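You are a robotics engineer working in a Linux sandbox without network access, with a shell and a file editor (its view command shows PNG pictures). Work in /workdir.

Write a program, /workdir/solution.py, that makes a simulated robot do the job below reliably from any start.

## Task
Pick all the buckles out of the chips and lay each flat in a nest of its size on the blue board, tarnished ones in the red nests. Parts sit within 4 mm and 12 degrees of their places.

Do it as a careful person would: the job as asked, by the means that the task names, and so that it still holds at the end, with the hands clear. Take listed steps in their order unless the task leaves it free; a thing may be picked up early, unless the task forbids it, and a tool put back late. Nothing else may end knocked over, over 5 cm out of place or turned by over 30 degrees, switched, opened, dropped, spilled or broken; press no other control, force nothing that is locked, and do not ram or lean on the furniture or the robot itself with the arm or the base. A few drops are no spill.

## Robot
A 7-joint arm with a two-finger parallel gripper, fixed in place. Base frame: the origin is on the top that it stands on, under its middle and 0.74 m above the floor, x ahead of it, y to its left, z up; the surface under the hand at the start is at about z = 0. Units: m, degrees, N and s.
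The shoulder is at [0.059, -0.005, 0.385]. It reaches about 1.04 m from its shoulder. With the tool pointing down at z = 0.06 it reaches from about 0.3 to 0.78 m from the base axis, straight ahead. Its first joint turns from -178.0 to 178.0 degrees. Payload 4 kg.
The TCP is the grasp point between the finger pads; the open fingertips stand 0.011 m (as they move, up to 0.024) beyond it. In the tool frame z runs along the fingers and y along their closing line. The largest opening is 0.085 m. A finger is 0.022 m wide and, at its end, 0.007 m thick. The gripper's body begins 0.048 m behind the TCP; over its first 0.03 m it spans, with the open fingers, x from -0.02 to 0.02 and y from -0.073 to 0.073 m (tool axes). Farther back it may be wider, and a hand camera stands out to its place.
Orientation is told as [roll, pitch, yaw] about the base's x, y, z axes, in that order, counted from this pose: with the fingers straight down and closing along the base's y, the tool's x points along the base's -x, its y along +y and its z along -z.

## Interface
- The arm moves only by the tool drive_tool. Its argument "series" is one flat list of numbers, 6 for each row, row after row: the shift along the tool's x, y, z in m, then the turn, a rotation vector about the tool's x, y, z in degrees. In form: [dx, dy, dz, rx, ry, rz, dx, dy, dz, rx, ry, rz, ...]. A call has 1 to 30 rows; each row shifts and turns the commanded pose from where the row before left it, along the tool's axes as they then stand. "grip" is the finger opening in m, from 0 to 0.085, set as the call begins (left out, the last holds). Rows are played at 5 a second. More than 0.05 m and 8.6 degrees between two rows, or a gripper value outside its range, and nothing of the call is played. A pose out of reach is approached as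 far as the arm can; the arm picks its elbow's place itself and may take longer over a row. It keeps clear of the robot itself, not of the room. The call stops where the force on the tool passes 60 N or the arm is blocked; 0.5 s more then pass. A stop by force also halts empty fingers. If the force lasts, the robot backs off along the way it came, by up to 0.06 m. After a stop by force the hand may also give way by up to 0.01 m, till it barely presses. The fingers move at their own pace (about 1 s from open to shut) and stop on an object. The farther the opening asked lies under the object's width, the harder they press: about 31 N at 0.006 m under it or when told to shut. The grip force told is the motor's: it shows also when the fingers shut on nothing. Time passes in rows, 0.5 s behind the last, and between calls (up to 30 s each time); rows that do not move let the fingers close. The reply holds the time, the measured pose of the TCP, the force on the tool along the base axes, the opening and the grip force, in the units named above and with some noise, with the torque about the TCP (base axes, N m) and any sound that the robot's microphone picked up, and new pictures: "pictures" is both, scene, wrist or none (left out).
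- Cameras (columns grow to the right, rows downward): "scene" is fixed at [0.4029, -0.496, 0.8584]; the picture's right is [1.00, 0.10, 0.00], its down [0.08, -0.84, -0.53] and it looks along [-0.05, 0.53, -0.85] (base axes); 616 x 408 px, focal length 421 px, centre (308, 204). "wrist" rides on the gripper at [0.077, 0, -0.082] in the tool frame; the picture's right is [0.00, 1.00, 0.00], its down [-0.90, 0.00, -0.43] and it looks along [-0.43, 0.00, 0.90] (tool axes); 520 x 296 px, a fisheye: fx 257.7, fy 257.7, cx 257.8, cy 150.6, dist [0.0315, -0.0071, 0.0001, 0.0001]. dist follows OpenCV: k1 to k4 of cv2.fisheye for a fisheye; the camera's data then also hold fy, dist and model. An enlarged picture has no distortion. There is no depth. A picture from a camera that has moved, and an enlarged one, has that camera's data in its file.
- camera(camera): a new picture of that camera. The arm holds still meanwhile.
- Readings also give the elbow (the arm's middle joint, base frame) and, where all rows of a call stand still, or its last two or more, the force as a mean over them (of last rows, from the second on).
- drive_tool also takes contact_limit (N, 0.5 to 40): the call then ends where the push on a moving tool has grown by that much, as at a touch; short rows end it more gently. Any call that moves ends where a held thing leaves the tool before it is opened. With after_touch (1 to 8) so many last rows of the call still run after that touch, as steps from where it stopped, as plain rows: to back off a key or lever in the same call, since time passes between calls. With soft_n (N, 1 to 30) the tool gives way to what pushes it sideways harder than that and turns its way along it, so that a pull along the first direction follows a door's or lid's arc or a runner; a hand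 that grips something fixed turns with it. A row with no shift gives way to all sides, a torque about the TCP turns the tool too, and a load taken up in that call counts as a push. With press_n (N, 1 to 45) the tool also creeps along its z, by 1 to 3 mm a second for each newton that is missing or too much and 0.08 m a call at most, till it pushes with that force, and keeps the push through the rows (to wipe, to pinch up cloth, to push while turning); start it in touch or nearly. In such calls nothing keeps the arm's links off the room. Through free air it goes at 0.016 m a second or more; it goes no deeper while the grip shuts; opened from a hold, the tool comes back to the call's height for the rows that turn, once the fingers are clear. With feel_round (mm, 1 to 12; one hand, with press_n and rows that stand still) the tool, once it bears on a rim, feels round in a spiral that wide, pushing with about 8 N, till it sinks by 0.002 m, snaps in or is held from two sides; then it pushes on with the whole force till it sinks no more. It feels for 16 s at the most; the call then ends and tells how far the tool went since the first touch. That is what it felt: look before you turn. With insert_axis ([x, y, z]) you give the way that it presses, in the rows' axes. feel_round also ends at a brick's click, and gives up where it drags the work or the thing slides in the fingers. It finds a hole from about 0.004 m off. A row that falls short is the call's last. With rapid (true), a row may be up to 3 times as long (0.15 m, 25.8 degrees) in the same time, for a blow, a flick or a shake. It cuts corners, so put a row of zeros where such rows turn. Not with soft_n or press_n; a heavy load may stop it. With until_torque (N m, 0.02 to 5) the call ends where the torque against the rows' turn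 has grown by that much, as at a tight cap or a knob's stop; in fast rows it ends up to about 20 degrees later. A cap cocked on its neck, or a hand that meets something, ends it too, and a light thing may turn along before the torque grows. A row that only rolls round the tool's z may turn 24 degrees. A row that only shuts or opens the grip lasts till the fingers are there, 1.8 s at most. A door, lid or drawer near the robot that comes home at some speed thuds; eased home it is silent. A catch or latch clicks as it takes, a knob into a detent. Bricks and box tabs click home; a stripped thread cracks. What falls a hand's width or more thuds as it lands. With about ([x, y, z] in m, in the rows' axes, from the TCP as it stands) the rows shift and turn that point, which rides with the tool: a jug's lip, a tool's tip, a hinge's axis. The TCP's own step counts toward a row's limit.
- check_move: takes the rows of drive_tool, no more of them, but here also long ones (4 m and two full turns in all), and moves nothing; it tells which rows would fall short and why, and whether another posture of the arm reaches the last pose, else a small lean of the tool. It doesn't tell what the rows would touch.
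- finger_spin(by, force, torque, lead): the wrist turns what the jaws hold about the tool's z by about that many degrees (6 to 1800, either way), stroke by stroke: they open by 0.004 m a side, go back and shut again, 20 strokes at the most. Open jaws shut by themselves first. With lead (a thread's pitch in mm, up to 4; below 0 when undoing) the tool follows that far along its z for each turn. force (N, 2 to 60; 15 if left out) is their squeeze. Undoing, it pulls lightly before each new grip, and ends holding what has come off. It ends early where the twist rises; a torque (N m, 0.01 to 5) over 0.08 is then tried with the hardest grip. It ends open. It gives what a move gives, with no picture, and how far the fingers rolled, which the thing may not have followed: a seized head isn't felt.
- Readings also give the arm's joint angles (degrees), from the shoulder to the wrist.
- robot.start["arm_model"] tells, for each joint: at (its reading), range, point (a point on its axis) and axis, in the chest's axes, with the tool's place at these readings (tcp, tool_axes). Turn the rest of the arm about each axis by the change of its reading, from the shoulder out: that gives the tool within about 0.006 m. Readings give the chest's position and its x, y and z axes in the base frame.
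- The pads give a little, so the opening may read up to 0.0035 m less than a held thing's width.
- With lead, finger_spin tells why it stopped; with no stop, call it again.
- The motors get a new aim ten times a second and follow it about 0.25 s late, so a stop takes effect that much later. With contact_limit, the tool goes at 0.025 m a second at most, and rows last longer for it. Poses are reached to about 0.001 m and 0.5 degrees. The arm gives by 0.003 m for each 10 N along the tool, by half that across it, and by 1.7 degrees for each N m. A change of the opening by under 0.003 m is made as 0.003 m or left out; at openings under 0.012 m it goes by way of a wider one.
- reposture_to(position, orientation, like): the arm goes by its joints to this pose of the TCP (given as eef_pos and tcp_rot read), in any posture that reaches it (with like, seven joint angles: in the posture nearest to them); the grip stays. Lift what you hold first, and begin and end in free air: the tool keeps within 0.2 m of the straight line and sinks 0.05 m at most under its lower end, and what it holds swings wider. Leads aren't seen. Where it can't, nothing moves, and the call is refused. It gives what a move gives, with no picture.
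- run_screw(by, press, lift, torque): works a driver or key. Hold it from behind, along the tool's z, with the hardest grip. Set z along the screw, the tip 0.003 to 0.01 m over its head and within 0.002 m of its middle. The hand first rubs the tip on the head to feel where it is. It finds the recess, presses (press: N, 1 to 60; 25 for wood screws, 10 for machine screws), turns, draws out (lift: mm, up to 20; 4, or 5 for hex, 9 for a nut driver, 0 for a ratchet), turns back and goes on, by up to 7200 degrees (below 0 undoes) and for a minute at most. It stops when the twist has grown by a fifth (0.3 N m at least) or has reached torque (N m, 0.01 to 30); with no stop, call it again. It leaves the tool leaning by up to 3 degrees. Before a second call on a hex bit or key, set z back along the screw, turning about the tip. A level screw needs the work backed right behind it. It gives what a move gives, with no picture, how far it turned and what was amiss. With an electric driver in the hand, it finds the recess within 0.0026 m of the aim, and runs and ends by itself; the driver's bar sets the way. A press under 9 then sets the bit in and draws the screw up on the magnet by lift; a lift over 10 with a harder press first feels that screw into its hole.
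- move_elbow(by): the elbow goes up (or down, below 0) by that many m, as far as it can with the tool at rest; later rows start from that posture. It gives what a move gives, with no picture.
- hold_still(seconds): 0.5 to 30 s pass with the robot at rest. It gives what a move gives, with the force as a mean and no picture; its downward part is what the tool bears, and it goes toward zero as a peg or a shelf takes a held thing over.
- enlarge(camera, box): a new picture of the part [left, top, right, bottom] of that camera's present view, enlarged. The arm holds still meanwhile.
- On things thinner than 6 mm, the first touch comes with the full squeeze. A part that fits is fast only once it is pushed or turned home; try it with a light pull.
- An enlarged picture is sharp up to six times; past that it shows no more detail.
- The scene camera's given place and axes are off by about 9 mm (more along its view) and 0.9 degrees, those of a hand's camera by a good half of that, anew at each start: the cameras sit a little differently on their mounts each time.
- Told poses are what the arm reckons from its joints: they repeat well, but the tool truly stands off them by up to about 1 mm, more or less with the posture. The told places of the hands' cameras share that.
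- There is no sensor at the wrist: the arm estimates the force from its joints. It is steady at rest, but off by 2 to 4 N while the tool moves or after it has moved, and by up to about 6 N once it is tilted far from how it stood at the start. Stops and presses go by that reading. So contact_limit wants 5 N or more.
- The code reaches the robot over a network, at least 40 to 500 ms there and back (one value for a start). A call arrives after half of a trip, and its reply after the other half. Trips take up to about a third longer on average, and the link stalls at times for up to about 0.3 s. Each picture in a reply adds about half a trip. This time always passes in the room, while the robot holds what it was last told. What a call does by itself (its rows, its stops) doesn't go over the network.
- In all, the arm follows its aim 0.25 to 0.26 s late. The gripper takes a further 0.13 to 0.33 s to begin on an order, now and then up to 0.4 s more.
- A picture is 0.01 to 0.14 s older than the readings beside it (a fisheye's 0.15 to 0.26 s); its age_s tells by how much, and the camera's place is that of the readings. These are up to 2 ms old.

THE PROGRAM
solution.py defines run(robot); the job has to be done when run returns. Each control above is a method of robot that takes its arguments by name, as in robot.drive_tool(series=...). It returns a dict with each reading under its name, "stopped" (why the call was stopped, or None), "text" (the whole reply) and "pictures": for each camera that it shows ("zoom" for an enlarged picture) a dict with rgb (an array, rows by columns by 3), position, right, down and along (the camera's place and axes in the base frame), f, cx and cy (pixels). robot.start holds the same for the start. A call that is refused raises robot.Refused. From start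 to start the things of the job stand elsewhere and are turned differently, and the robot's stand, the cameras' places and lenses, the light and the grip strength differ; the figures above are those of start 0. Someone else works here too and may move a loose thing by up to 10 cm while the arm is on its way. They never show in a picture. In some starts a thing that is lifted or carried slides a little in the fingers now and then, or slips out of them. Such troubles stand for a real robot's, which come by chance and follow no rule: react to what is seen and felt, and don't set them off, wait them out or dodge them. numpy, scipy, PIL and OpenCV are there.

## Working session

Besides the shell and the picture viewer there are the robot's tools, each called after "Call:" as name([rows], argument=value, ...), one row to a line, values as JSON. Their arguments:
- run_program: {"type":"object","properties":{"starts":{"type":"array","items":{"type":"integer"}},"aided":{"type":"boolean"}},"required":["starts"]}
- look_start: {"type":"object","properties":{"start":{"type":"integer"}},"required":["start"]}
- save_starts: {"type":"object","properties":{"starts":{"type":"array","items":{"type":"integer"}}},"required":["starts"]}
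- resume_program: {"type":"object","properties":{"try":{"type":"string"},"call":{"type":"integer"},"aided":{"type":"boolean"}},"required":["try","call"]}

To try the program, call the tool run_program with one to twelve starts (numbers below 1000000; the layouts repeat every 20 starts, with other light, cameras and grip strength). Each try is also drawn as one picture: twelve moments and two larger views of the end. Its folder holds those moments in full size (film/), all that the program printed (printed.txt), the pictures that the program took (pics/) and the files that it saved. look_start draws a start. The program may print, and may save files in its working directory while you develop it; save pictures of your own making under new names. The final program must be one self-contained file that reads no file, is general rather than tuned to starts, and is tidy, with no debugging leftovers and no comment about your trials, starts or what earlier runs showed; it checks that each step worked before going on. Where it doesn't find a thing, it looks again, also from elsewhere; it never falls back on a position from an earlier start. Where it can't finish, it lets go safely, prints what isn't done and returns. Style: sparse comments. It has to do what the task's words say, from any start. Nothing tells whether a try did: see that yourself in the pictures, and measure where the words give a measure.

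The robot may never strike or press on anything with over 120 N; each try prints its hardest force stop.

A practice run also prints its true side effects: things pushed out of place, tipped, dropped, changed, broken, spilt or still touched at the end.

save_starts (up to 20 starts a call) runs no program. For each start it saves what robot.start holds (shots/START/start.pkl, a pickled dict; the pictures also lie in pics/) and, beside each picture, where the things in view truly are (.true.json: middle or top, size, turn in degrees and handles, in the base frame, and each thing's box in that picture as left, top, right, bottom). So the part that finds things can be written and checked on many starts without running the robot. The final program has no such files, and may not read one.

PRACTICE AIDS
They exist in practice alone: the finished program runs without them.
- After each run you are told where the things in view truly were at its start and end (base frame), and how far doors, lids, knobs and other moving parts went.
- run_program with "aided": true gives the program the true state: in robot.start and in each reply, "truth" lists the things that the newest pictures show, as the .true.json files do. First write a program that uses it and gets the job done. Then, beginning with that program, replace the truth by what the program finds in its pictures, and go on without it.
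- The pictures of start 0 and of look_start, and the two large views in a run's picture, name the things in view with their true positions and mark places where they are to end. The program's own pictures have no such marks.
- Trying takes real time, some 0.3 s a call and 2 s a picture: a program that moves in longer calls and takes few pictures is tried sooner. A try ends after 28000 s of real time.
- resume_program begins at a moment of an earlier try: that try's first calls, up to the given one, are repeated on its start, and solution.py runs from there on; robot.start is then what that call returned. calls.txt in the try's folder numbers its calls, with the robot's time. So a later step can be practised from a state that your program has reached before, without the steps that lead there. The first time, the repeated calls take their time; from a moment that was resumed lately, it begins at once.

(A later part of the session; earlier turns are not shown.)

```bash
cd /workdir && wc -l src/* && cat src/h_job.py
```

```text
   137 src/a_geometry.py
   130 src/b_robot.py
   178 src/c_view.py
   274 src/d_kit.py
   268 src/e_buckle.py
   256 src/f_arm.py
   190 src/g_grip.py
   570 src/h_job.py
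  2003 total
# ---------------------------------------------------------------- the job

KINDS = ('large', 'medium', 'small', 'tarnished')
STATIONS = [(x, y) for y in (-0.23, -0.27) for x in (0.40, 0.47, 0.33, 0.54)]
MOST_TRIES, MOST_SHOVES, MOST_STEPS = 16, 8, 250
HIGHEST_DROP = 0.011


class Job:
    def __init__(self, robot):
        self.room = Room()
        self.arm = Arm(robot, self.room)
        self.loose = []
        self.littered, self.steps = False, 0

    def open_nests(self, kind=None):
        return [nest for nest in self.room.board.nests if not nest.buckle and kind in (None, nest.kind)]

    def free_nests(self, kind):
        """The open nests that no loose buckle lies on."""
        board = self.room.board
        return [nest for nest in self.open_nests(kind) if not any(
            (np.abs(board.pose.local(b.pose(b.shape.rim))[:, :2] - nest.place[:2]) < nest.half - MM).all(1).any()
            for b in self.loose)]

    def on_table(self, buckle):
        return self.room.ground(buckle.pose.p[None])[0] == 0

    def has_to_wait(self, buckle):
        """Whether no nest is free for a buckle that is in nobody's way."""
        return not self.free_nests(buckle.kind) and self.room.board.height(buckle.pose.p[None])[0] == 0

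    # -------- finding things

    def find_kit(self):
        arm, room = self.arm, self.room
        scene = View(arm.robot.start['pictures']['scene'])
        room.tray = Tray.find([scene])
        arm.insist(arm.move(arm.pose.at_height(max(0.34, arm.pose.p[2]))))
        places = [room.tray.pose((0, -0.02, 0.32))] if room.tray else []
        views = []
        for place in places + [about('z', angle) @ (0.45, 0, 0.34) for angle in (0, 30, -30, -60)]:
            for heading in (240, 180, 130):
                if arm.travel(Pose(place, aimed(bearing(place - SHOULDER) + heading)), grip=WIDE_OPEN):
                    views.append(arm.wide_view())
            room.tray, room.board = Tray.find(views), Board.find(views + [scene])
            if room.tray and room.board:
                room.sheet = Sheet(room.board)
                arm.gains = room.tray.gains(views)
                if self.calibrate():
                    room.tray.align(views, (0.005, 0.002))
                    return
            room.board = None
        raise Setback('the tray and the board were not found')

    def calibrate(self):
        arm, board = self.arm, self.room.board
        views = [arm.look_at(board.pose((*place, SEAT)), 0.24, 0.105, board.pose.yaw + heading, slant)
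                 for heading, place, slant in ((180, (0.06, 0.0), 15), (270, (0.0, 0.05), 0),
                                               (90, (-0.03, 0.05), 0), (0, (0.07, 0.05), 15))]
        if not board.calibrate(views, arm.mount):
            return False
        self.room.sheet = Sheet(board)
        views = []
        for x in (0.0, 0.25):
            arm.face(board.pose((x, 0.17, 0.03)), 0.42, board.pose.yaw + 90, 30)
            views.append(arm.wide_view())
        self.room.sheet.align(views)
        note('sheet', board.pose.local(self.room.sheet.foot.p).round(3), round(wrap(self.room.sheet.foot.yaw - board.pose.yaw), 1))  # DEV
        return True

    def scan(self, centre, heading=None, slant=0.0, least=0.25):
        """Looks round the centre and adds the buckles there to the loose ones; tells whether any was new."""
        room, centre = self.room, np.array([*centre[:2], 0.0])
        centre[2] = 0.017 if room.ground(centre[None])[0] else 0.003
        try:
            view = self.arm.look_at(centre, 0.34, 0.1, heading, slant)
        except Setback:
            return False
        seated = [nest.buckle for nest in room.board.nests if nest.buckle]

        def is_new(buckle):
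            place = buckle.pose.p
            needed = least if room.tray.holds(place) else 0.42 + 0.16 * any(apart(b.pose.p, place) < 0.04 for b in seated)
            return (buckle.score > needed and room.sheet.gap(np.linspace(place, view.pose.p)).min() > 0.004
                    and not any(b.size == buckle.size and apart(b.pose.p, place) < 0.008 for b in self.loose + seated))

        sizes = sorted({nest.size for nest in self.open_nests()})
        found = list(filter(is_new, search(view, centre, 0.085, sizes, places=14)))
        for buckle in found:
            buckle.clean = self.steps == 0
        self.loose = distinct(self.loose + found)
        return any(buckle in self.loose for buckle in found)

    def scan_round(self, point):
        """Looks for a buckle that has left this place."""
        for shift in ((0, 0), (1, 1), (1, -1), (-1, 1), (-1, -1)):
            if self.scan(point[:2] + 0.075 * np.array(shift)):
                return

    def survey_tray(self, turn_by=0, slant=0.0, least=0.25):
        tray = self.room.tray.pose
        for x, y in ((-1, 1), (0, 1), (1, 1), (1, -1), (0, -1), (-1, -1)):
            self.scan(tray((0.112 * x, 0.064 * y, 0)), tray.yaw - 90 + turn_by, slant, least)
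        note('survey', len(self.loose), *[f'\n   {b}' for b in self.loose])  # DEV

    def survey_table(self):
        """Looks over the board and the table round it and the tray."""
        room = self.room
        places = [room.board.pose((x, y, 0)) for x in np.arange(-0.24, 0.7, 0.16) for y in (0.08, -0.08, -0.24)]
        for place in sorted(places, key=lambda place: apart(place, room.board.pose((0.15, -0.05, 0)))):
            if len(self.loose) < len(self.open_nests()) and not room.tray.holds(place, 0.04) and np.hypot(*place[:2]) > 0.15:
                self.scan(place)

    def rake(self, offset):
        """Draws the shut fingers through the chips, which brings buried buckles up."""
        arm, tray = self.arm, self.room.tray.pose
        for y in np.arange(-0.09, 0.1, 0.045) + offset:
            first, last = (Pose(tray((x, y, fingertip(0) + 0.008)), aimed(tray.yaw - 90)) for x in (-0.13, 0.13))
            if arm.travel(first.shifted(0.03 * UP), [first, last], grip=0):
                arm.move(first, 0.004, contact_limit=10)
                arm.move(last, 0.005, contact_limit=15)
                arm.insist(arm.move(arm.pose.shifted(0.035 * UP)))

    def look_for_buckles(self, round_number):
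        if round_number >= 3:
            self.rake(0.011 * (-1) ** round_number)
        self.survey_tray(-70 * (round_number % 3), 15 * (round_number % 3), 0.2 if round_number else 0.25)
        if round_number in (1, 3):
            self.survey_table()

    def inspect(self, expected):
        """The buckle as close looks find it, with the pictures."""
        arm, size, views, candidates = self.arm, expected.size, [], [expected]

        def likelihood(candidate):
            turned = expected.clean and candidate.pose.R[:, 1] @ expected.pose.R[:, 1] < 0
            return candidate.score + 0.12 * (candidate in guessed) - 0.15 * turned

        looks = [(0, 0), (50, 20), (-100, 20)]
        for turn_by, slant in looks[expected.tries // 3 % 2:][:2]:
            heading = lean_and_heading(arm.pose.R)[1] + turn_by
            views.append(arm.look_at(expected.pose.p, 0.15, 0.75 * SIZES[size][1] + 0.012, heading, slant))
            keep(self, 'inspect', expected, views[-1])  # DEV
            guessed, candidates = expected.by_guesses(views), [buckle.refit(views) for buckle in candidates]
            if max(map(likelihood, guessed + candidates)) < 0.75:
                found = search(views[-1], expected.pose.p, 0.018, [size], [size], places=3, choices=3)
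                candidates += [expected.at(buckle.pose).refit(views) for buckle in found]
            buckle = max(guessed + candidates, key=likelihood)
            note('  seen', buckle, 'guessed' * (buckle in guessed), round(max(b.score for b in candidates), 2), truth(self, buckle.pose.p))  # DEV
            if buckle.score > 0.6:
                break
        return buckle, views

    def check_side(self, buckle, views):
        """The buckle with the side up that its arch shows in slanted looks."""
        heading, lead = lean_and_heading(self.arm.pose.R)[1], 0
        heading += wrap(2 * (buckle.frame.yaw - heading)) / 2
        for turn_by in (0, 90, 180, 270):
            views.append(self.arm.look_at(buckle.pose.p, 0.15, 0.75 * SIZES[buckle.size][1] + 0.02, heading + turn_by, 40))
            keep(self, 'side', buckle, views[-1])  # DEV
            up, down = (max(buckle.at(pose.shifted(z * UP)).refit(views[-1:]).score for z in (-MM, 0, MM))
                        for pose in (buckle.frame, buckle.frame @ FLIPPED))
            lead += up - down
            note('  side', 'up', round(up, 2), 'down', round(down, 2))  # DEV
            if abs(lead) > 0.1 and max(up, down) > 0.66:
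                break
        return buckle.at(buckle.frame if lead > 0 else buckle.frame @ FLIPPED).refit(views)

    def examine(self, buckle, views):
        """A buckle on the table, with the side that is up and whether it is clear of chips."""
        buckle = self.check_side(buckle, views)
        chips = stray_chips(views[-1], buckle.pose.p, 0.75 * SIZES[buckle.size][1] + 0.03, [buckle])
        self.littered |= bool(chips)
        buckle.clean = (buckle.frame.tilt < 6 and
                        all(apart(chip.p, buckle.pose.p) > 0.65 * SIZES[buckle.size][1] + 0.015 for chip in chips))
        note('  examined', buckle, 'chips', len(chips), 'clean', buckle.clean)  # DEV
        if buckle.clean:
            level = Pose((*buckle.pose.p[:2], SIZES[buckle.size][2] / 2), about('z', buckle.frame.yaw))
            buckle.pose = level if buckle.face_up else level @ FLIPPED
        return buckle

    # -------- moving one buckle

    def handle(self, expected):
        """Brings a buckle one step on; wherever it ends up it is among the loose ones until it is seen seated."""
        room, board = self.room, self.room.board
        expected.tries += 1
        buckle, views = self.inspect(expected)
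        missing = buckle.score < (0.2 if room.tray.holds(buckle.pose.p) else 0.35)
        if missing and expected.guesses and expected.misses < 2:
            expected.misses += 1
            return
        self.loose.remove(expected)
        if missing:
            if expected.score > 0.35 or expected.guesses:
                self.scan_round(expected.pose.p)
            return
        self.loose.append(buckle)
        for nest in self.open_nests(buckle.kind):
            if apart(board.pose(nest.place), buckle.pose.p) > 0.048:
                continue
            lying = (board.seen_in(views[-1], buckle.pose.p) @ nest.seat).inverse() @ buckle.pose
            note('  by nest', (nest.place[:2] / MM).round(), (lying.p / MM).round(1), round(lying.yaw, 1), round(lying.tilt, 1), truth(self, buckle.pose.p, nest))  # DEV
            if (abs(lying.p) < np.array([2.8, 2.8, 2.3]) * MM).all() and lying.tilt < 6 and abs(lying.yaw) < 8:
                if not buckle.clean:
                    self.loose[-1] = buckle = self.check_side(buckle, views)
                if buckle.face_up:
                    nest.buckle, buckle.clean = buckle, True
                    self.loose.remove(buckle)
                    return
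            elif buckle.shoves < MOST_SHOVES and self.shove(buckle, nest, lying):
                return
        if self.on_table(buckle):
            self.loose[-1] = buckle = self.examine(buckle, views)
        if self.has_to_wait(buckle):
            return
        nest = self.pick(buckle, views)
        if not (self.arm.held.clean and buckle.face_up and self.place(nest)):
            self.set_down()

    def target(self, kind):
        """The free nest of that kind that is easiest to reach and has been tried least."""
        nests = [nest for nest in self.free_nests(kind) if nest_grips(self.room, nest)]
        return min(nests, key=lambda nest: (nest.tries // 3, nest.grips[0][0]), default=None)

    def grip_options(self, buckle, views):
        """Grips with their tool poses and the nest that they are meant for, the best first."""
        if self.on_table(buckle) and buckle.clean:
            nest = self.target(buckle.kind)
            if not buckle.face_up:
                grips = [Grip(buckle.size, heading, 62, 0, SIZES[buckle.size][2] / 2) for heading in (90, 270)]
                yield from ((None, grip, buckle.frame @ grip.tool) for grip in grips)
            elif nest:
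                grips = [grip for cost, grip in nest.grips if cost < nest.grips[0][0] + 2]
                skip = nest.tries // 2 % len(grips)
                yield from ((nest, grip, buckle.pose @ grip.tool) for grip in grips[skip:] + grips[:skip])
        others = [other for other in self.loose if other is not buckle]
        options = pick_grips(self.room, buckle, views, others)
        for grip, tool, _ in options[4 * (buckle.misses % 4):][:90:3]:
            yield None, grip, tool

    def pick(self, buckle, views):
        """Lifts the buckle; returns the nest that the grip was chosen for, if any."""
        arm, room = self.arm, self.room
        options = ((nest, grip, tool, tool.shifted(0.035 * approach(tool))) for nest, grip, tool in self.grip_options(buckle, views))
        choice = arm.reach(itertools.islice((
            ((hover, [tool], grip.width + 0.03), (nest, grip, tool, hover)) for nest, grip, tool, hover in options
            if room.admits(tool, grip.width, grip.width + PLAY) and room.admits(hover, grip.width + PLAY)), 15))
        if not choice:
            raise Setback('no grip in reach')
        nest, grip, tool, hover = choice
        note('  grip', grip, 'for', nest and (nest.place[:2] / MM).round())  # DEV
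        view = arm.close_view(buckle.pose.p, 0.75 * SIZES[buckle.size][1] + 0.008)
        again = buckle.refit([view], shift=0.002, depth=0.0005, tilt=0.03)
        note('  again', again)  # DEV
        if again.score < 0.35 * buckle.score:
            raise Setback('the buckle has moved')
        shift = (again.pose.p - buckle.pose.p) * (1, 1, 0)
        tool, lying = tool.shifted(shift), buckle.pose.shifted(shift)
        above = tool.shifted(0.012 * approach(tool))
        arm.way_back = [hover]
        arm.follow([], rest=1, grip=grip.width + PLAY)
        arm.insist(arm.settle(above, contact_limit=15))
        arm.move(tool, 0.003, rest=2, contact_limit=16)
        arm.grip(grip.width - SQUEEZE)
        note('  closed', round(arm.opening / MM, 1), 'of', round(grip.width / MM, 1), 'high', round((arm.pose.p - tool.p) @ approach(tool) / MM, 1))  # DEV
        if abs(arm.opening - grip.width) > 1.6 * MM:
            arm.grip(max(grip.width, arm.opening) + PLAY)
            buckle.misses += 1
            raise Setback('the fingers missed')
        hold, buckle.shoves, buckle.guesses = arm.pose.inverse() @ lying, 0, []
        self.loose.remove(buckle)
        arm.held, arm.held_width = buckle.at(Pose(hold.p * (1, 0, 1), hold.R)), arm.opening
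< truncated lines 285-301 >
...), (0, 45, -45, 90, -90, 135, -135, 180)):
            R = aimed(lean_and_heading(start.R)[1] + turn_by, np.clip(wrap(2 * flat_lean(arm.held.pose)) / 2 + slope, -40, 60))
            tipped = Pose(inside - R @ arm.held.pose.p, R)
            if (abs(R[2] @ arm.held.pose.R[:, 2]) < 0.8 and room.admits(tipped, arm.opening)
                    and 10 < winding(tipped) < 350 and arm.travel(tipped)):
                arm.insist(arm.follow([tipped.shifted(s * 0.006 * R[:, 0]) for s in (1, -1, 1, -1, 0)], rest=2))
                return

    def check_hold(self, doubt):
        """Measures where the buckle sits in the fingers; a change has to gain more score than doubt."""
        arm = self.arm
        expected = arm.held.at(arm.pose @ arm.held.pose)
        view = arm.close_view(expected.pose.p + 0.012 * arm.pose.R[:, 2], 0.75 * SIZES[expected.size][1] + 0.016)
        seen = expected.refit([view], depth=0.001)
        if seen.score < 0.7:
            seen = max(seen, find_held(view, expected), key=lambda buckle: buckle.score)
        change = expected.pose.inverse() @ seen.pose  # DEV
        note('  held', seen, 'was', round(expected.judge([view]).score, 2), 'change', (change.p / MM).round(1), np.degrees(turn_vector(change.R)).round(1), truth(self, seen.pose.p))  # DEV
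        if seen.score < 0.2:
            raise Setback('no buckle shows in the fingers')
        if seen.score > max(0.3, expected.judge([view]).score + doubt):
            arm.held.pose = arm.pose.inverse() @ seen.pose
        return view

    def place(self, planned):
        """Lays the held buckle in a nest, or short of it, if the grip allows it."""
        arm, room = self.arm, self.room
        if planned:
            planned.tries += 1
            options = [best_placement_in(room, planned, arm.held.pose, arm.opening)]
        else:
            options = [Placement(room, nest, arm.held.pose, arm.opening) for nest in self.free_nests(arm.held.kind)]
            options = sorted((p for p in options if p.way and p.drop < HIGHEST_DROP), key=lambda p: p.cost)
        placement = arm.reach(((p.way[0], p.way[1:]), p) for p in options if p)
        if placement is None:
            return False
        nest, (free, far, near, _) = placement.nest, placement.way
        nest.tries += not planned
        note('  place', nest.kind, (nest.place[:2] / MM).round(), 'drop', round(placement.drop / MM, 1), 'short', placement.short)  # DEV
        rim = arm.held.pose(arm.held.shape.rim[::4])
        look = next((pose for pose in between(near, far, 0.005, 6) + [free]
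                     if not hidden(pose(CAMERA.p), pose(rim), [BASE_PLATE]).any()), free)
        arm.way_back = [far, free]
        arm.insist(arm.move_through([far, look], rest=2))
        view = self.check_hold(0)
        board = room.board.seen_in(view, room.board.pose(nest.place))
        note('  board off', ((room.board.pose.local(board(nest.place)) - nest.place) / MM).round(1))  # DEV
        placement = best_placement_in(room, nest, arm.held.pose, arm.opening)
        if placement is None or placement.drop > HIGHEST_DROP:
            arm.back_out()
            return False
        note('  final drop', round(placement.drop / MM, 1), 'short', placement.short, 'gap', round(min(room.body_gap(t, arm.opening + PLAY) for t in placement.way) / MM, 1))  # DEV
        correction = np.clip(board(nest.place) - room.board.pose(nest.place), -MM, MM)
        free, far, near, release = (pose.shifted(correction) for pose in placement.way)
        on_the_way = min(between(near, far, 0.005, 6), key=lambda pose: np.linalg.norm(pose.p - arm.pose.p))
        arm.way_back = [on_the_way, far, free]
        arm.insist(arm.move_through([on_the_way, near], 0.004, rest=1, contact_limit=10))
        arm.way_back = [near, far, free]
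        arm.settle(near, 0.004, 0.3 * MM, contact_limit=8)
        if placement.drop < placement.clear - 0.3 * MM:
            arm.move(release, 0.002, rest=2, contact_limit=8)
        note('  release off', ((arm.pose.p - release.p) / MM).round(1))  # DEV
        arm.held.expect(room.board.pose @ nest.seat, placement.short, placement.short)
        self.release(arm.held.pose)
        return True

    def release(self, pose):
        arm = self.arm
        self.loose.append(arm.held.at(pose))
        arm.held = None
        arm.grip(arm.opening + PLAY)
        arm.back_out()

    def set_down(self):
        """Lays the held buckle on the table, face up if it can be, and turned for the grip that it needs next."""
        arm, room, held = self.arm, self.room, self.arm.held
        nest = self.target(held.kind)
        next_grip = nest.grips[0][1] if nest else Grip(held.size, 90, 0, 0, SIZES[held.size][2] / 2)
        for side in (Pose(), FLIPPED):
            hold = held.pose @ side
            excess = np.clip(flat_lean(hold), -48, 62) - flat_lean(hold)
            if abs(excess) < 78:
                break
            next_grip = Grip(held.size, 90, 62, 0, SIZES[held.size][2] / 2)
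        tipped = Pose(hold.p, about('y', -excess) @ hold.R)
        options = []
        for (x, y), yaw in itertools.product(STATIONS, range(0, 360, 15)):
            lying = Pose(room.board.pose((x, y, SIZES[held.size][2] / 2)), about('z', yaw))
            tool, regrip = lying @ tipped.inverse(), lying @ next_grip.tool
            if (all(apart(other.pose.p, lying.p) > 0.07 for other in self.loose) and within_reach(tool)
                    and room.admits(regrip, next_grip.width + 0.03)):
                span = np.linalg.norm(wrist_of(regrip) - SHOULDER)
                cost = (abs(winding(tool) - arm.wound) / 150 + abs(winding(regrip) - winding(tool)) / 150
                        + abs(span - 0.45) / 0.1 + 5 * (not 25 < winding(regrip) < 345)
                        + 5 * (apart(arm.tip, lying.p) < 0.06))
                options.append((cost, len(options), lying, tool))
        hand = Hand.at(arm.opening + PLAY)
        for _, _, lying, tool in sorted(options)[:60:3]:
            points = np.vstack([tool(hand.soles), tool(held.pose(held.shape.rim)), tool(hand.body) - 0.005 * UP])
            tool = tool.shifted((room.rise(points) + 0.5 * MM) * UP)
            hover = tool.shifted(0.035 * UP)
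            if room.admits(tool, arm.opening + PLAY) and arm.travel(hover, [tool]):
                note('  set down', 'excess', round(excess), 'flat lean', round(flat_lean(hold)))  # DEV
                arm.way_back = [hover]
                arm.insist(arm.move(tool.shifted(0.006 * UP), 0.012))
                arm.move(tool, 0.002, rest=2, contact_limit=8)
                self.release(lying @ side)
                return
        raise Setback('no place to lay it down')

    def shove(self, buckle, nest, lying):
        """Pushes a buckle that lies short of its nest toward it with the shut fingers."""
        arm, room = self.arm, self.room
        if not (lying.p[1] > 1.5 * MM and abs(lying.p[0]) < 0.008 and abs(lying.yaw) < 30 and lying.tilt < 40
                and lying.p[2] > 1.5 * MM):
            return False
        seat, (_, length, thickness) = room.board.pose @ nest.seat, SIZES[nest.size]
        contact, goal, facing = stroke_for(lying, nest.size)
        beyond = contact[1] > FAR_WALL + 1.5 * MM
        low, back = REST + thickness if beyond else OVER_WALL, unit((contact - goal) * (1, 1, 0))
        run_up = 0.005 + 0.5 * max(seat(contact)[2] - low - 0.002, 0)
        start = np.r_[seat(contact + run_up * back)[:2], low + 0.6 * MM * (not beyond)]
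        deepest, *ends = [np.r_[seat(goal + spare * MM * back)[:2], low] for spare in (0, 2, 3, 4, 5)]
        way = arm.reach(((way[0], way[1:], 0), (*way[:-1], way[-1].shifted(deepest - end)))
                        for end in ends for way in itertools.islice(shove_ways(room, start, end, facing), 0, 9, 3))
        if not way:
            return False
        free, far, above, first, last = way
        note('  shove', (contact[:2] / MM).round(1), 'to', (goal[:2] / MM).round(1), 'low', round(low / MM, 1), 'lean', np.degrees(np.linalg.norm(lean_and_heading(free.R)[0])).round(), 'skew', round(wrap(lean_and_heading(free.R)[1] - seat.yaw - 90)), 'gap', round(room.body_gap(last, 0) / MM, 1))  # DEV
        buckle.expect(seat, max(lying.p[1] - contact[1] + goal[1], 0), lying.p[1])
        buckle.shoves, buckle.tries = buckle.shoves + 1, buckle.tries - 1
        arm.way_back = [far, free]
        arm.insist(arm.move_through([far, above], rest=1))
        arm.way_back = [above, far, free]
        arm.skim(first, last, 0.0045 if beyond or facing else 0.002)
        arm.back_out()
        return True

    # -------- keeping order

    def put_back(self):
        """Lets go of whatever the fingers hold low over a free part of the tray."""
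        arm, tray = self.arm, self.room.tray.pose
        spots = [tray((x, y, CHIP_TOP)) for x in np.linspace(-0.11, 0.11, 5) for y in (-0.07, 0, 0.07)]
        spots.sort(key=lambda spot: (any(apart(spot, b.pose.p) < 0.06 for b in self.loose), apart(spot, arm.tip)))
        below = arm.held.pose(arm.held.shape.rim)[:, 2].max() if arm.held else 0
        for spot, turn_by in itertools.product(spots[:4], (0, 90, -90)):
            height = max(below, fingertip(arm.opening)) + 0.01
            if arm.travel(Pose(spot + height * UP, aimed(lean_and_heading(arm.pose.R)[1] + turn_by))):
                break
        held, arm.held = arm.held, None
        if held:
            held.clean = False
            self.loose.append(held.at((arm.pose @ held.pose).at_height(CHIP_TOP)))
        arm.grip(arm.opening + 0.02)
        arm.move(arm.pose.shifted(0.03 * UP))

    def return_chip(self, chip, twist):
        """Takes a chip off the table with a light grip, since a hard one shoots it away."""
        arm, room = self.arm, self.room
        near = stray_chips(arm.look_at(chip.p, 0.16, 0.045), chip.p, 0.035, self.loose)
        for chip, turn_by in itertools.product(sorted(near, key=lambda c: apart(c.p, chip.p))[:1], (0, 180, 90, 270)):
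            tool = Pose(chip.at_height(fingertip(0.01) + 1.2 * MM).p, aimed(chip.yaw + twist + turn_by))
            hover = tool.shifted(0.03 * UP)
            if (room.rise(tool(Hand.at(0.03).tips)) < 0 and room.admits(tool, 0.03) and 15 < winding(tool) < 345
                    and arm.travel(hover, [tool], 0.03)):
                arm.way_back = [hover]
                arm.move(tool, 0.005, rest=2, contact_limit=10)
                for opening in np.arange(0.0186, 0.002, -0.0032):
                    arm.grip(opening)
                    if arm.reply['grip_force'] > 2.5:
                        break
                note('  chip', (chip.p / MM).round(), 'asked', round(opening / MM, 1), 'width', round(arm.opening / MM, 1), arm.reply['grip_force'])  # DEV
                arm.back_out()
                note('  lifted', round(arm.opening / MM, 1), arm.reply['grip_force'])  # DEV
                if arm.reply['grip_force'] > 1:
                    self.put_back()
                return

    def tidy(self):
        """Puts chips that came along with a buckle back in the tray; tells whether none is left."""
        self.littered = False
        for x in (0.33, 0.52):
            centre = self.room.board.pose((x, -0.25, 0))
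            for twist in (0, 0, 90, 45) * 3:
                chips = [chip for chip in stray_chips(self.arm.look_at(centre, 0.32, 0.15), centre, 0.14, self.loose)
                         if all(apart(chip.p, buckle.pose.p) > 0.05 for buckle in self.loose)]
                note('TIDY', [(c.p / MM).round() for c in chips])  # DEV
                if not chips:
                    break
                for chip in chips:
                    self.attempt(self.return_chip, chip, twist)
            else:
                return False
        return True

    def recover(self):
        """Gets the hand empty and into free air."""
        arm = self.arm
        place, lost = arm.tip, arm.lost
        if lost:
            arm.held = None
        arm.way_back, way = [], arm.way_back
        if way:
            arm.move_through(way, 0.006, contact_limit=15)
        if arm.held:
            self.put_back()
        elif lost:
            self.scan_round(place)

    def attempt(self, step, *arguments):
        try:
            if self.arm.flipped:
                self.arm.straighten()
            return step(*arguments)
        except Setback as setback:
            note('SETBACK', str(setback)[:100])  # DEV
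        for _ in range(3):
            try:
                return self.recover()
            except Setback as setback:
                note('SETBACK again', str(setback)[:100])  # DEV

    def work(self):
        while self.open_nests():
            buckles = [buckle for buckle in self.loose if buckle.tries < MOST_TRIES and not self.has_to_wait(buckle)]
            if not buckles or self.steps > MOST_STEPS:
                return
            self.steps += 1
            buckle = min(buckles, key=lambda b: (b.tries // 6, self.room.tray.holds(b.pose.p), b.misses,
                                                 KINDS.index(b.kind), -b.score))
            if self.littered and not self.on_table(buckle):
                self.attempt(self.tidy)
            note('HANDLE', buckle, 'open', len(self.open_nests()))  # DEV
            self.attempt(self.handle, buckle)

    def recheck(self):
        """Looks at every seated buckle once more."""
        self.loose = [buckle for buckle in self.loose if not self.room.tray.holds(buckle.pose.p)]
        for nest in self.room.board.nests:
            buckle, nest.buckle = nest.buckle, None
            buckle.tries = 0
            self.loose.append(buckle)
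            self.attempt(self.handle, buckle)
        self.work()

    def retire(self):
        arm = self.arm
        if arm.held:
            arm.held = None
            arm.grip(arm.opening + PLAY)
        heading = lean_and_heading(arm.pose.R)[1]
        if not any(arm.travel(Pose(self.room.tray.pose((0, -0.05, 0.25)), aimed(heading + turn_by)), grip=WIDE_OPEN)
                   for turn_by in (0, 90, -90)):
            arm.move(arm.pose.shifted(0.05 * UP), contact_limit=10)

    def run(self):
        try:
            self.find_kit()
        except Setback as setback:
            print(f'Nothing was done: {setback}.')
            return
        for round_number in range(6):
            if any(self.free_nests(kind) for kind in KINDS):
                self.attempt(self.look_for_buckles, round_number)
            self.work()
            if not self.open_nests():
                self.recheck()
            if not self.open_nests():
                break
        tidy = self.attempt(self.tidy)
        self.attempt(self.retire)
        if self.open_nests():
            print('Not done: no buckle is seated in these nests:', ', '.join(nest.kind for nest in self.open_nests()))
        if not tidy:
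            print('Not done: chips may still lie on the table.')


def run(robot):
    Job(robot).run()
```

```bash
cd /workdir && cat src/g_grip.py
```

```text
# ---------------------------------------------------------------- grips

PLAY = 0.006
SQUEEZE = 0.007
FAR_WALL = 0.0332
SHORTFALLS = np.array([0, 5, 8, 11, 14, 23, 26, 29, 36, 40, 44]) * MM


class Grip:
    """Where the hand stands in a buckle's frame.

    The fingers close across the heading; their deepest point lies along it from the middle, and sink lower."""

    def __init__(self, size, heading, lean, along, sink):
        rim, R = SHAPES[size].rim, aimed(heading, lean)
        self.size, self.heading, self.lean, self.along, self.sink = size, heading, lean, along, sink
        across = rim @ R[:, 1]
        self.width = np.ptp(across) + 0.25 * MM
        tip = fingertip(self.width)
        deepest = about('z', heading) @ (along, 0, -sink) + R[:, 1] * (across.max() + across.min()) / 2
        self.tool = Pose(deepest - R @ (-PAD * np.clip(lean / 25, -1, 1), 0, tip), R)
        local = self.tool.local(rim)
        depth = np.minimum(PAD - abs(local[:, 0]), tip - local[:, 2])
        sides = [across > across.max() - 0.2 * MM, across < across.min() + 0.2 * MM]
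        self.bite = min(depth[side].max() for side in sides)
        self.span = min((depth[side] > 0.2 * MM).sum() for side in sides) * 0.9 * SHAPES[size].scale

    @property
    def weakness(self):
        return (max(0, 3.5 - self.bite / MM) + 0.25 * max(0, 8 - self.span / MM)
                + (abs(self.along) / SIZES[self.size][1] * 3) ** 2)

    def __repr__(self):  # DEV
        return f'<grip h {self.heading:.0f} lean {self.lean:.0f} along {self.along / MM:.1f} sink {self.sink / MM:.1f} bite {self.bite / MM:.1f} span {self.span / MM:.1f}>'  # DEV


def ways_out(room, tool, openings):
    """Poses through which the hand gets from just above the board into free air, the farthest first."""
    beyond = BASE_PLATE[1, :2] - tool.p[:2]
    for back in (UP, -tool.R[:, 2], unit(-tool.R[:, 2] * (1, 1, 0)), np.eye(3)[beyond.argmin()]):
        for reach in (0.04, 0.025):
            way = [tool.shifted(reach * back + 0.01 * UP), tool.shifted(reach * back), tool.shifted(reach / 3 * back)]
            if all(room.admits(pose, *openings) for pose in way):
                return way[:2]
    return None


class Placement:
    """How a hand that holds a buckle so brings it to a nest, or short of it where the base plate is in the way."""

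    def __init__(self, room, nest, hold, width, short=0.0):
        self.nest, self.short, self.way = nest, short, None
        seated = room.board.pose @ nest.seat @ Pose((0, short, 0)) @ hold.inverse()
        openings = (width, width + PLAY)
        tips = seated(np.vstack([Hand.at(opening).tips for opening in openings]))
        self.clear = max(WALL_TOP - tips[:, 2].min(), WALL_TOP - REST) + 1.2 * MM
        self.drop = max(room.rise(tips), (WALL_TOP - REST) * (short > 0), 0) + 0.4 * MM
        near, release = seated.shifted(self.clear * UP), seated.shifted(self.drop * UP)
        if room.admits(near, width) and room.admits(release, *openings):
            out = ways_out(room, near, openings)
            if out:
                self.way = [*out, near, release]
                tightest = min(room.body_gap(tool, width + PLAY) for tool in self.way)
                self.cost = (self.drop / 0.003 + (short > 0) * 5 + (short > 0.032) * 1 + short / 0.008
                             + max(0, 0.006 - tightest) / MM)


def best_placement_in(room, nest, hold, width):
    """The cheapest placement, or None. Only small buckles are laid short: they bridge the walls."""
    options = []
    for short in SHORTFALLS if nest.size == 'small' else [0]:
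        placement = Placement(room, nest, hold, width, short)
        options += [placement] * bool(placement.way)
        if options and (len(options) == 3 or options[0].cost < 7):
            break
    return min(options, key=lambda option: option.cost, default=None)


def diagonals(size):
    rim = SHAPES[size].upper[:, :2]
    spans = rim[:, None] - rim[None]
    longest = spans.reshape(-1, 2)[np.linalg.norm(spans, axis=2).argmax()]
    return [sign * bearing(longest) + side for sign in (1, -1) for side in (90, -90)]


def table_grips(size):
    """The grips that can be taken of a buckle on the table, the firmest first."""
    half, sink = SIZES[size][1] / 2, SIZES[size][2] / 2
    grips = [Grip(size, heading, lean, along * half, sink) for heading in (90, 270, 0, 180)
             for lean in (0, 35, 40, 44, 47, 50, 54, 58, 62) for along in np.arange(-0.375, 0.55, 0.125)]
    grips += [Grip(size, heading + off, lean, 0, sink) for heading in diagonals(size) for off in (-4, 0, 4)
              for lean in range(39, 64, 4)]
    return sorted((grip for grip in grips if grip.bite > 1.1 * MM), key=lambda grip: grip.weakness)


def nest_grips(room, nest):
    """The table grips with which a buckle gets to the nest, the best first, with their costs."""
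    if nest.grips is None:
        options = []
        for grip in table_grips(nest.size):
            if len(options) > 5 and grip.weakness > min(cost for cost, _ in options) + 1:
                break
            placement = best_placement_in(room, nest, grip.tool.inverse(), grip.width)
            if placement:
                options.append((grip.weakness + placement.cost + max(0, grip.lean - 50) / 10, grip))
        nest.grips = sorted(options, key=lambda option: option[0])[:12]
        note('grips for', nest.kind, (nest.place[:2] / MM).round(), [(round(c, 1), g) for c, g in nest.grips[:1]])  # DEV
    return nest.grips


def pick_grips(room, buckle, views, others):
    """The grips for a buckle wherever it lies, the best first, each with the tool's pose."""
    frame, size, options = buckle.frame, buckle.size, []
    unseen = 0.25 * room.tray.holds(frame.p)
    wished = 45 * (buckle.covered > 0.03 and not unseen)  # a leaning grip can tip a lodged chip out
    for heading in (90, 270, 0, 180):
        down = -frame.R[2] @ about('z', heading)
        upright = np.degrees(np.arctan2(-down[0], -down[2]))
        for extra, along, sink in itertools.product((0, 15, 30, 45), np.arange(-0.75, 0.8, 0.125), (-1.5, 0, 1, 2.5)):
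            grip = Grip(size, heading, upright + extra, along * SIZES[size][1] / 2, SIZES[size][2] / 2 + sink * MM)
            tool = frame @ grip.tool
            if grip.bite < 1.1 * MM or not within_reach(tool):
                continue
            hand = Hand.at(grip.width + PLAY)
            soles = tool(hand.soles)
            rise = room.rise(tool(hand.tips))
            if rise > 1.2 * MM:
                continue
            seen = colour_map(views, 'chip', np.c_[soles[:, :2], np.maximum(soles[:, 2], 0.012)][None])[0][0]
            chips = ((unseen + seen) * np.maximum(CHIP_TOP - soles[:, 2], 0)).mean() / MM
            crowded = sum(box_gap(other.pose.local(soles), np.outer((-0.5, 0.5), SIZES[other.size]) - [[0, 0, 0.01], [0, 0, 0]]).min() < MM
                          for other in others if apart(other.pose.p, frame.p) < 0.08)
            cost = (grip.weakness + 0.7 * chips + 4 * crowded + abs(extra - wished) / (20 - wished / 3) + 4 * abs(tool.R[2, 1])
                    + 1.5 * (heading % 180 == 0) + 0.3 * (heading == 270) + 0.3 * abs(along) + 2 * (sink < 0))
            options.append((cost, grip, tool.shifted(max(rise - 0.3 * MM, 0) * UP)))
    ranked = sorted(options, key=lambda option: option[0])
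    return list(itertools.islice(((grip, tool) for _, grip, tool in ranked if room.admits(tool, grip.width + PLAY)), 90))


def approach(tool):
    """The direction nearest to straight up that runs along the pads."""
    return unit(UP - tool.R[:, 1] * tool.R[2, 1])


def flat_lean(hold):
    """The lean of the hand at which a buckle held so lies level."""
    return np.degrees(np.arctan2(hold.R[0, 2], -hold.R[2, 2]))


def stroke_for(lying, size):
    """Where a push on a buckle that lies so in a nest's frame meets it and ends, and which way it faces."""
    (width, half, _), yaw = SIZES[size] / 2, np.radians(lying.yaw)
    middle = lying.p[0] - np.clip(0.6 * (lying.p[0] - half * yaw), -1.5 * MM, 1.5 * MM)
    lying = Pose((middle, *lying.p[1:]), lying.R)
    if abs(lying.yaw) > 9 and lying.p[1] < 0.01:  # its front corner is caught beside the nest
        side = -np.sign(yaw)
        corner = lying((0.78 * side * width, 0.88 * half, 0))
        return corner, corner - (0.006 * side, MM, 0), -45 * side
    tail, front = lying((0, half, 0)), lying((0, -0.8 * half, 0))
    contact = tail + (np.clip(half * yaw + 0.5 * front[0], -0.005, 0.005), 0, 0)
    if tail[1] > FAR_WALL + 1.5 * MM:
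        depth = max(tail[1] - 0.016, FAR_WALL - 0.5 * MM)
    else:
        depth = tail[1] - 0.0085 if lying.p[1] > 0.0125 else half - 2.5 * MM
    return contact, np.array([contact[0] + np.clip(0.5 * (front[0] - tail[0]), -0.003, 0.003), depth, 0]), 0


def shove_ways(room, start, end, facing):
    """Poses that bring the shut fingertips' leading edge from the start to the end, as near that facing as can be."""
    ways = []
    for skew, lean in itertools.product(range(-60, 61, 3), (45, 50, 55, 58, 61, 63, 65, 66, 67, 68)):
        R = aimed(room.board.pose.yaw + 90 + skew, lean)
        lead = R @ (0.003 - PAD, 0.0045 * np.clip((skew - facing) / 6, -1, 1), fingertip(0))
        lead[2] = R[2] @ (-PAD, 0, fingertip(0))
        first, last = Pose(start - lead, R), Pose(end - lead, R)
        if room.admits(last, 0) and room.admits(first, 0):
            tightest = min(room.body_gap(pose, 0) for pose in (first, last))
            ways.append((abs(skew - facing) + abs(lean - 60) / 3 + 4 * max(0, 6 - tightest / MM), len(ways), first, last))
    for _, _, first, last in sorted(ways):
        above = first.shifted((OVER_WALL + 0.002 - start[2]) * UP)
        out = ways_out(room, above, (0,))
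        if out:
            yield [*out, above, first, last]


def resting(short):
    """How a buckle lies that is so far short of its seat: seated, tipped in, or across the walls."""
    shorts = np.array([2.4, 2.5, 12, 18.5, 19.5, 26, 44]) * MM
    lift, tilt = np.interp(short, shorts, (0, 3.7, 4.2, 5.6, 6, 6, 5)), np.interp(short, shorts, (0, 12, 14, 18, 4, 0, -5))
    return Pose((0, short, lift * MM), about('x', tilt))
```

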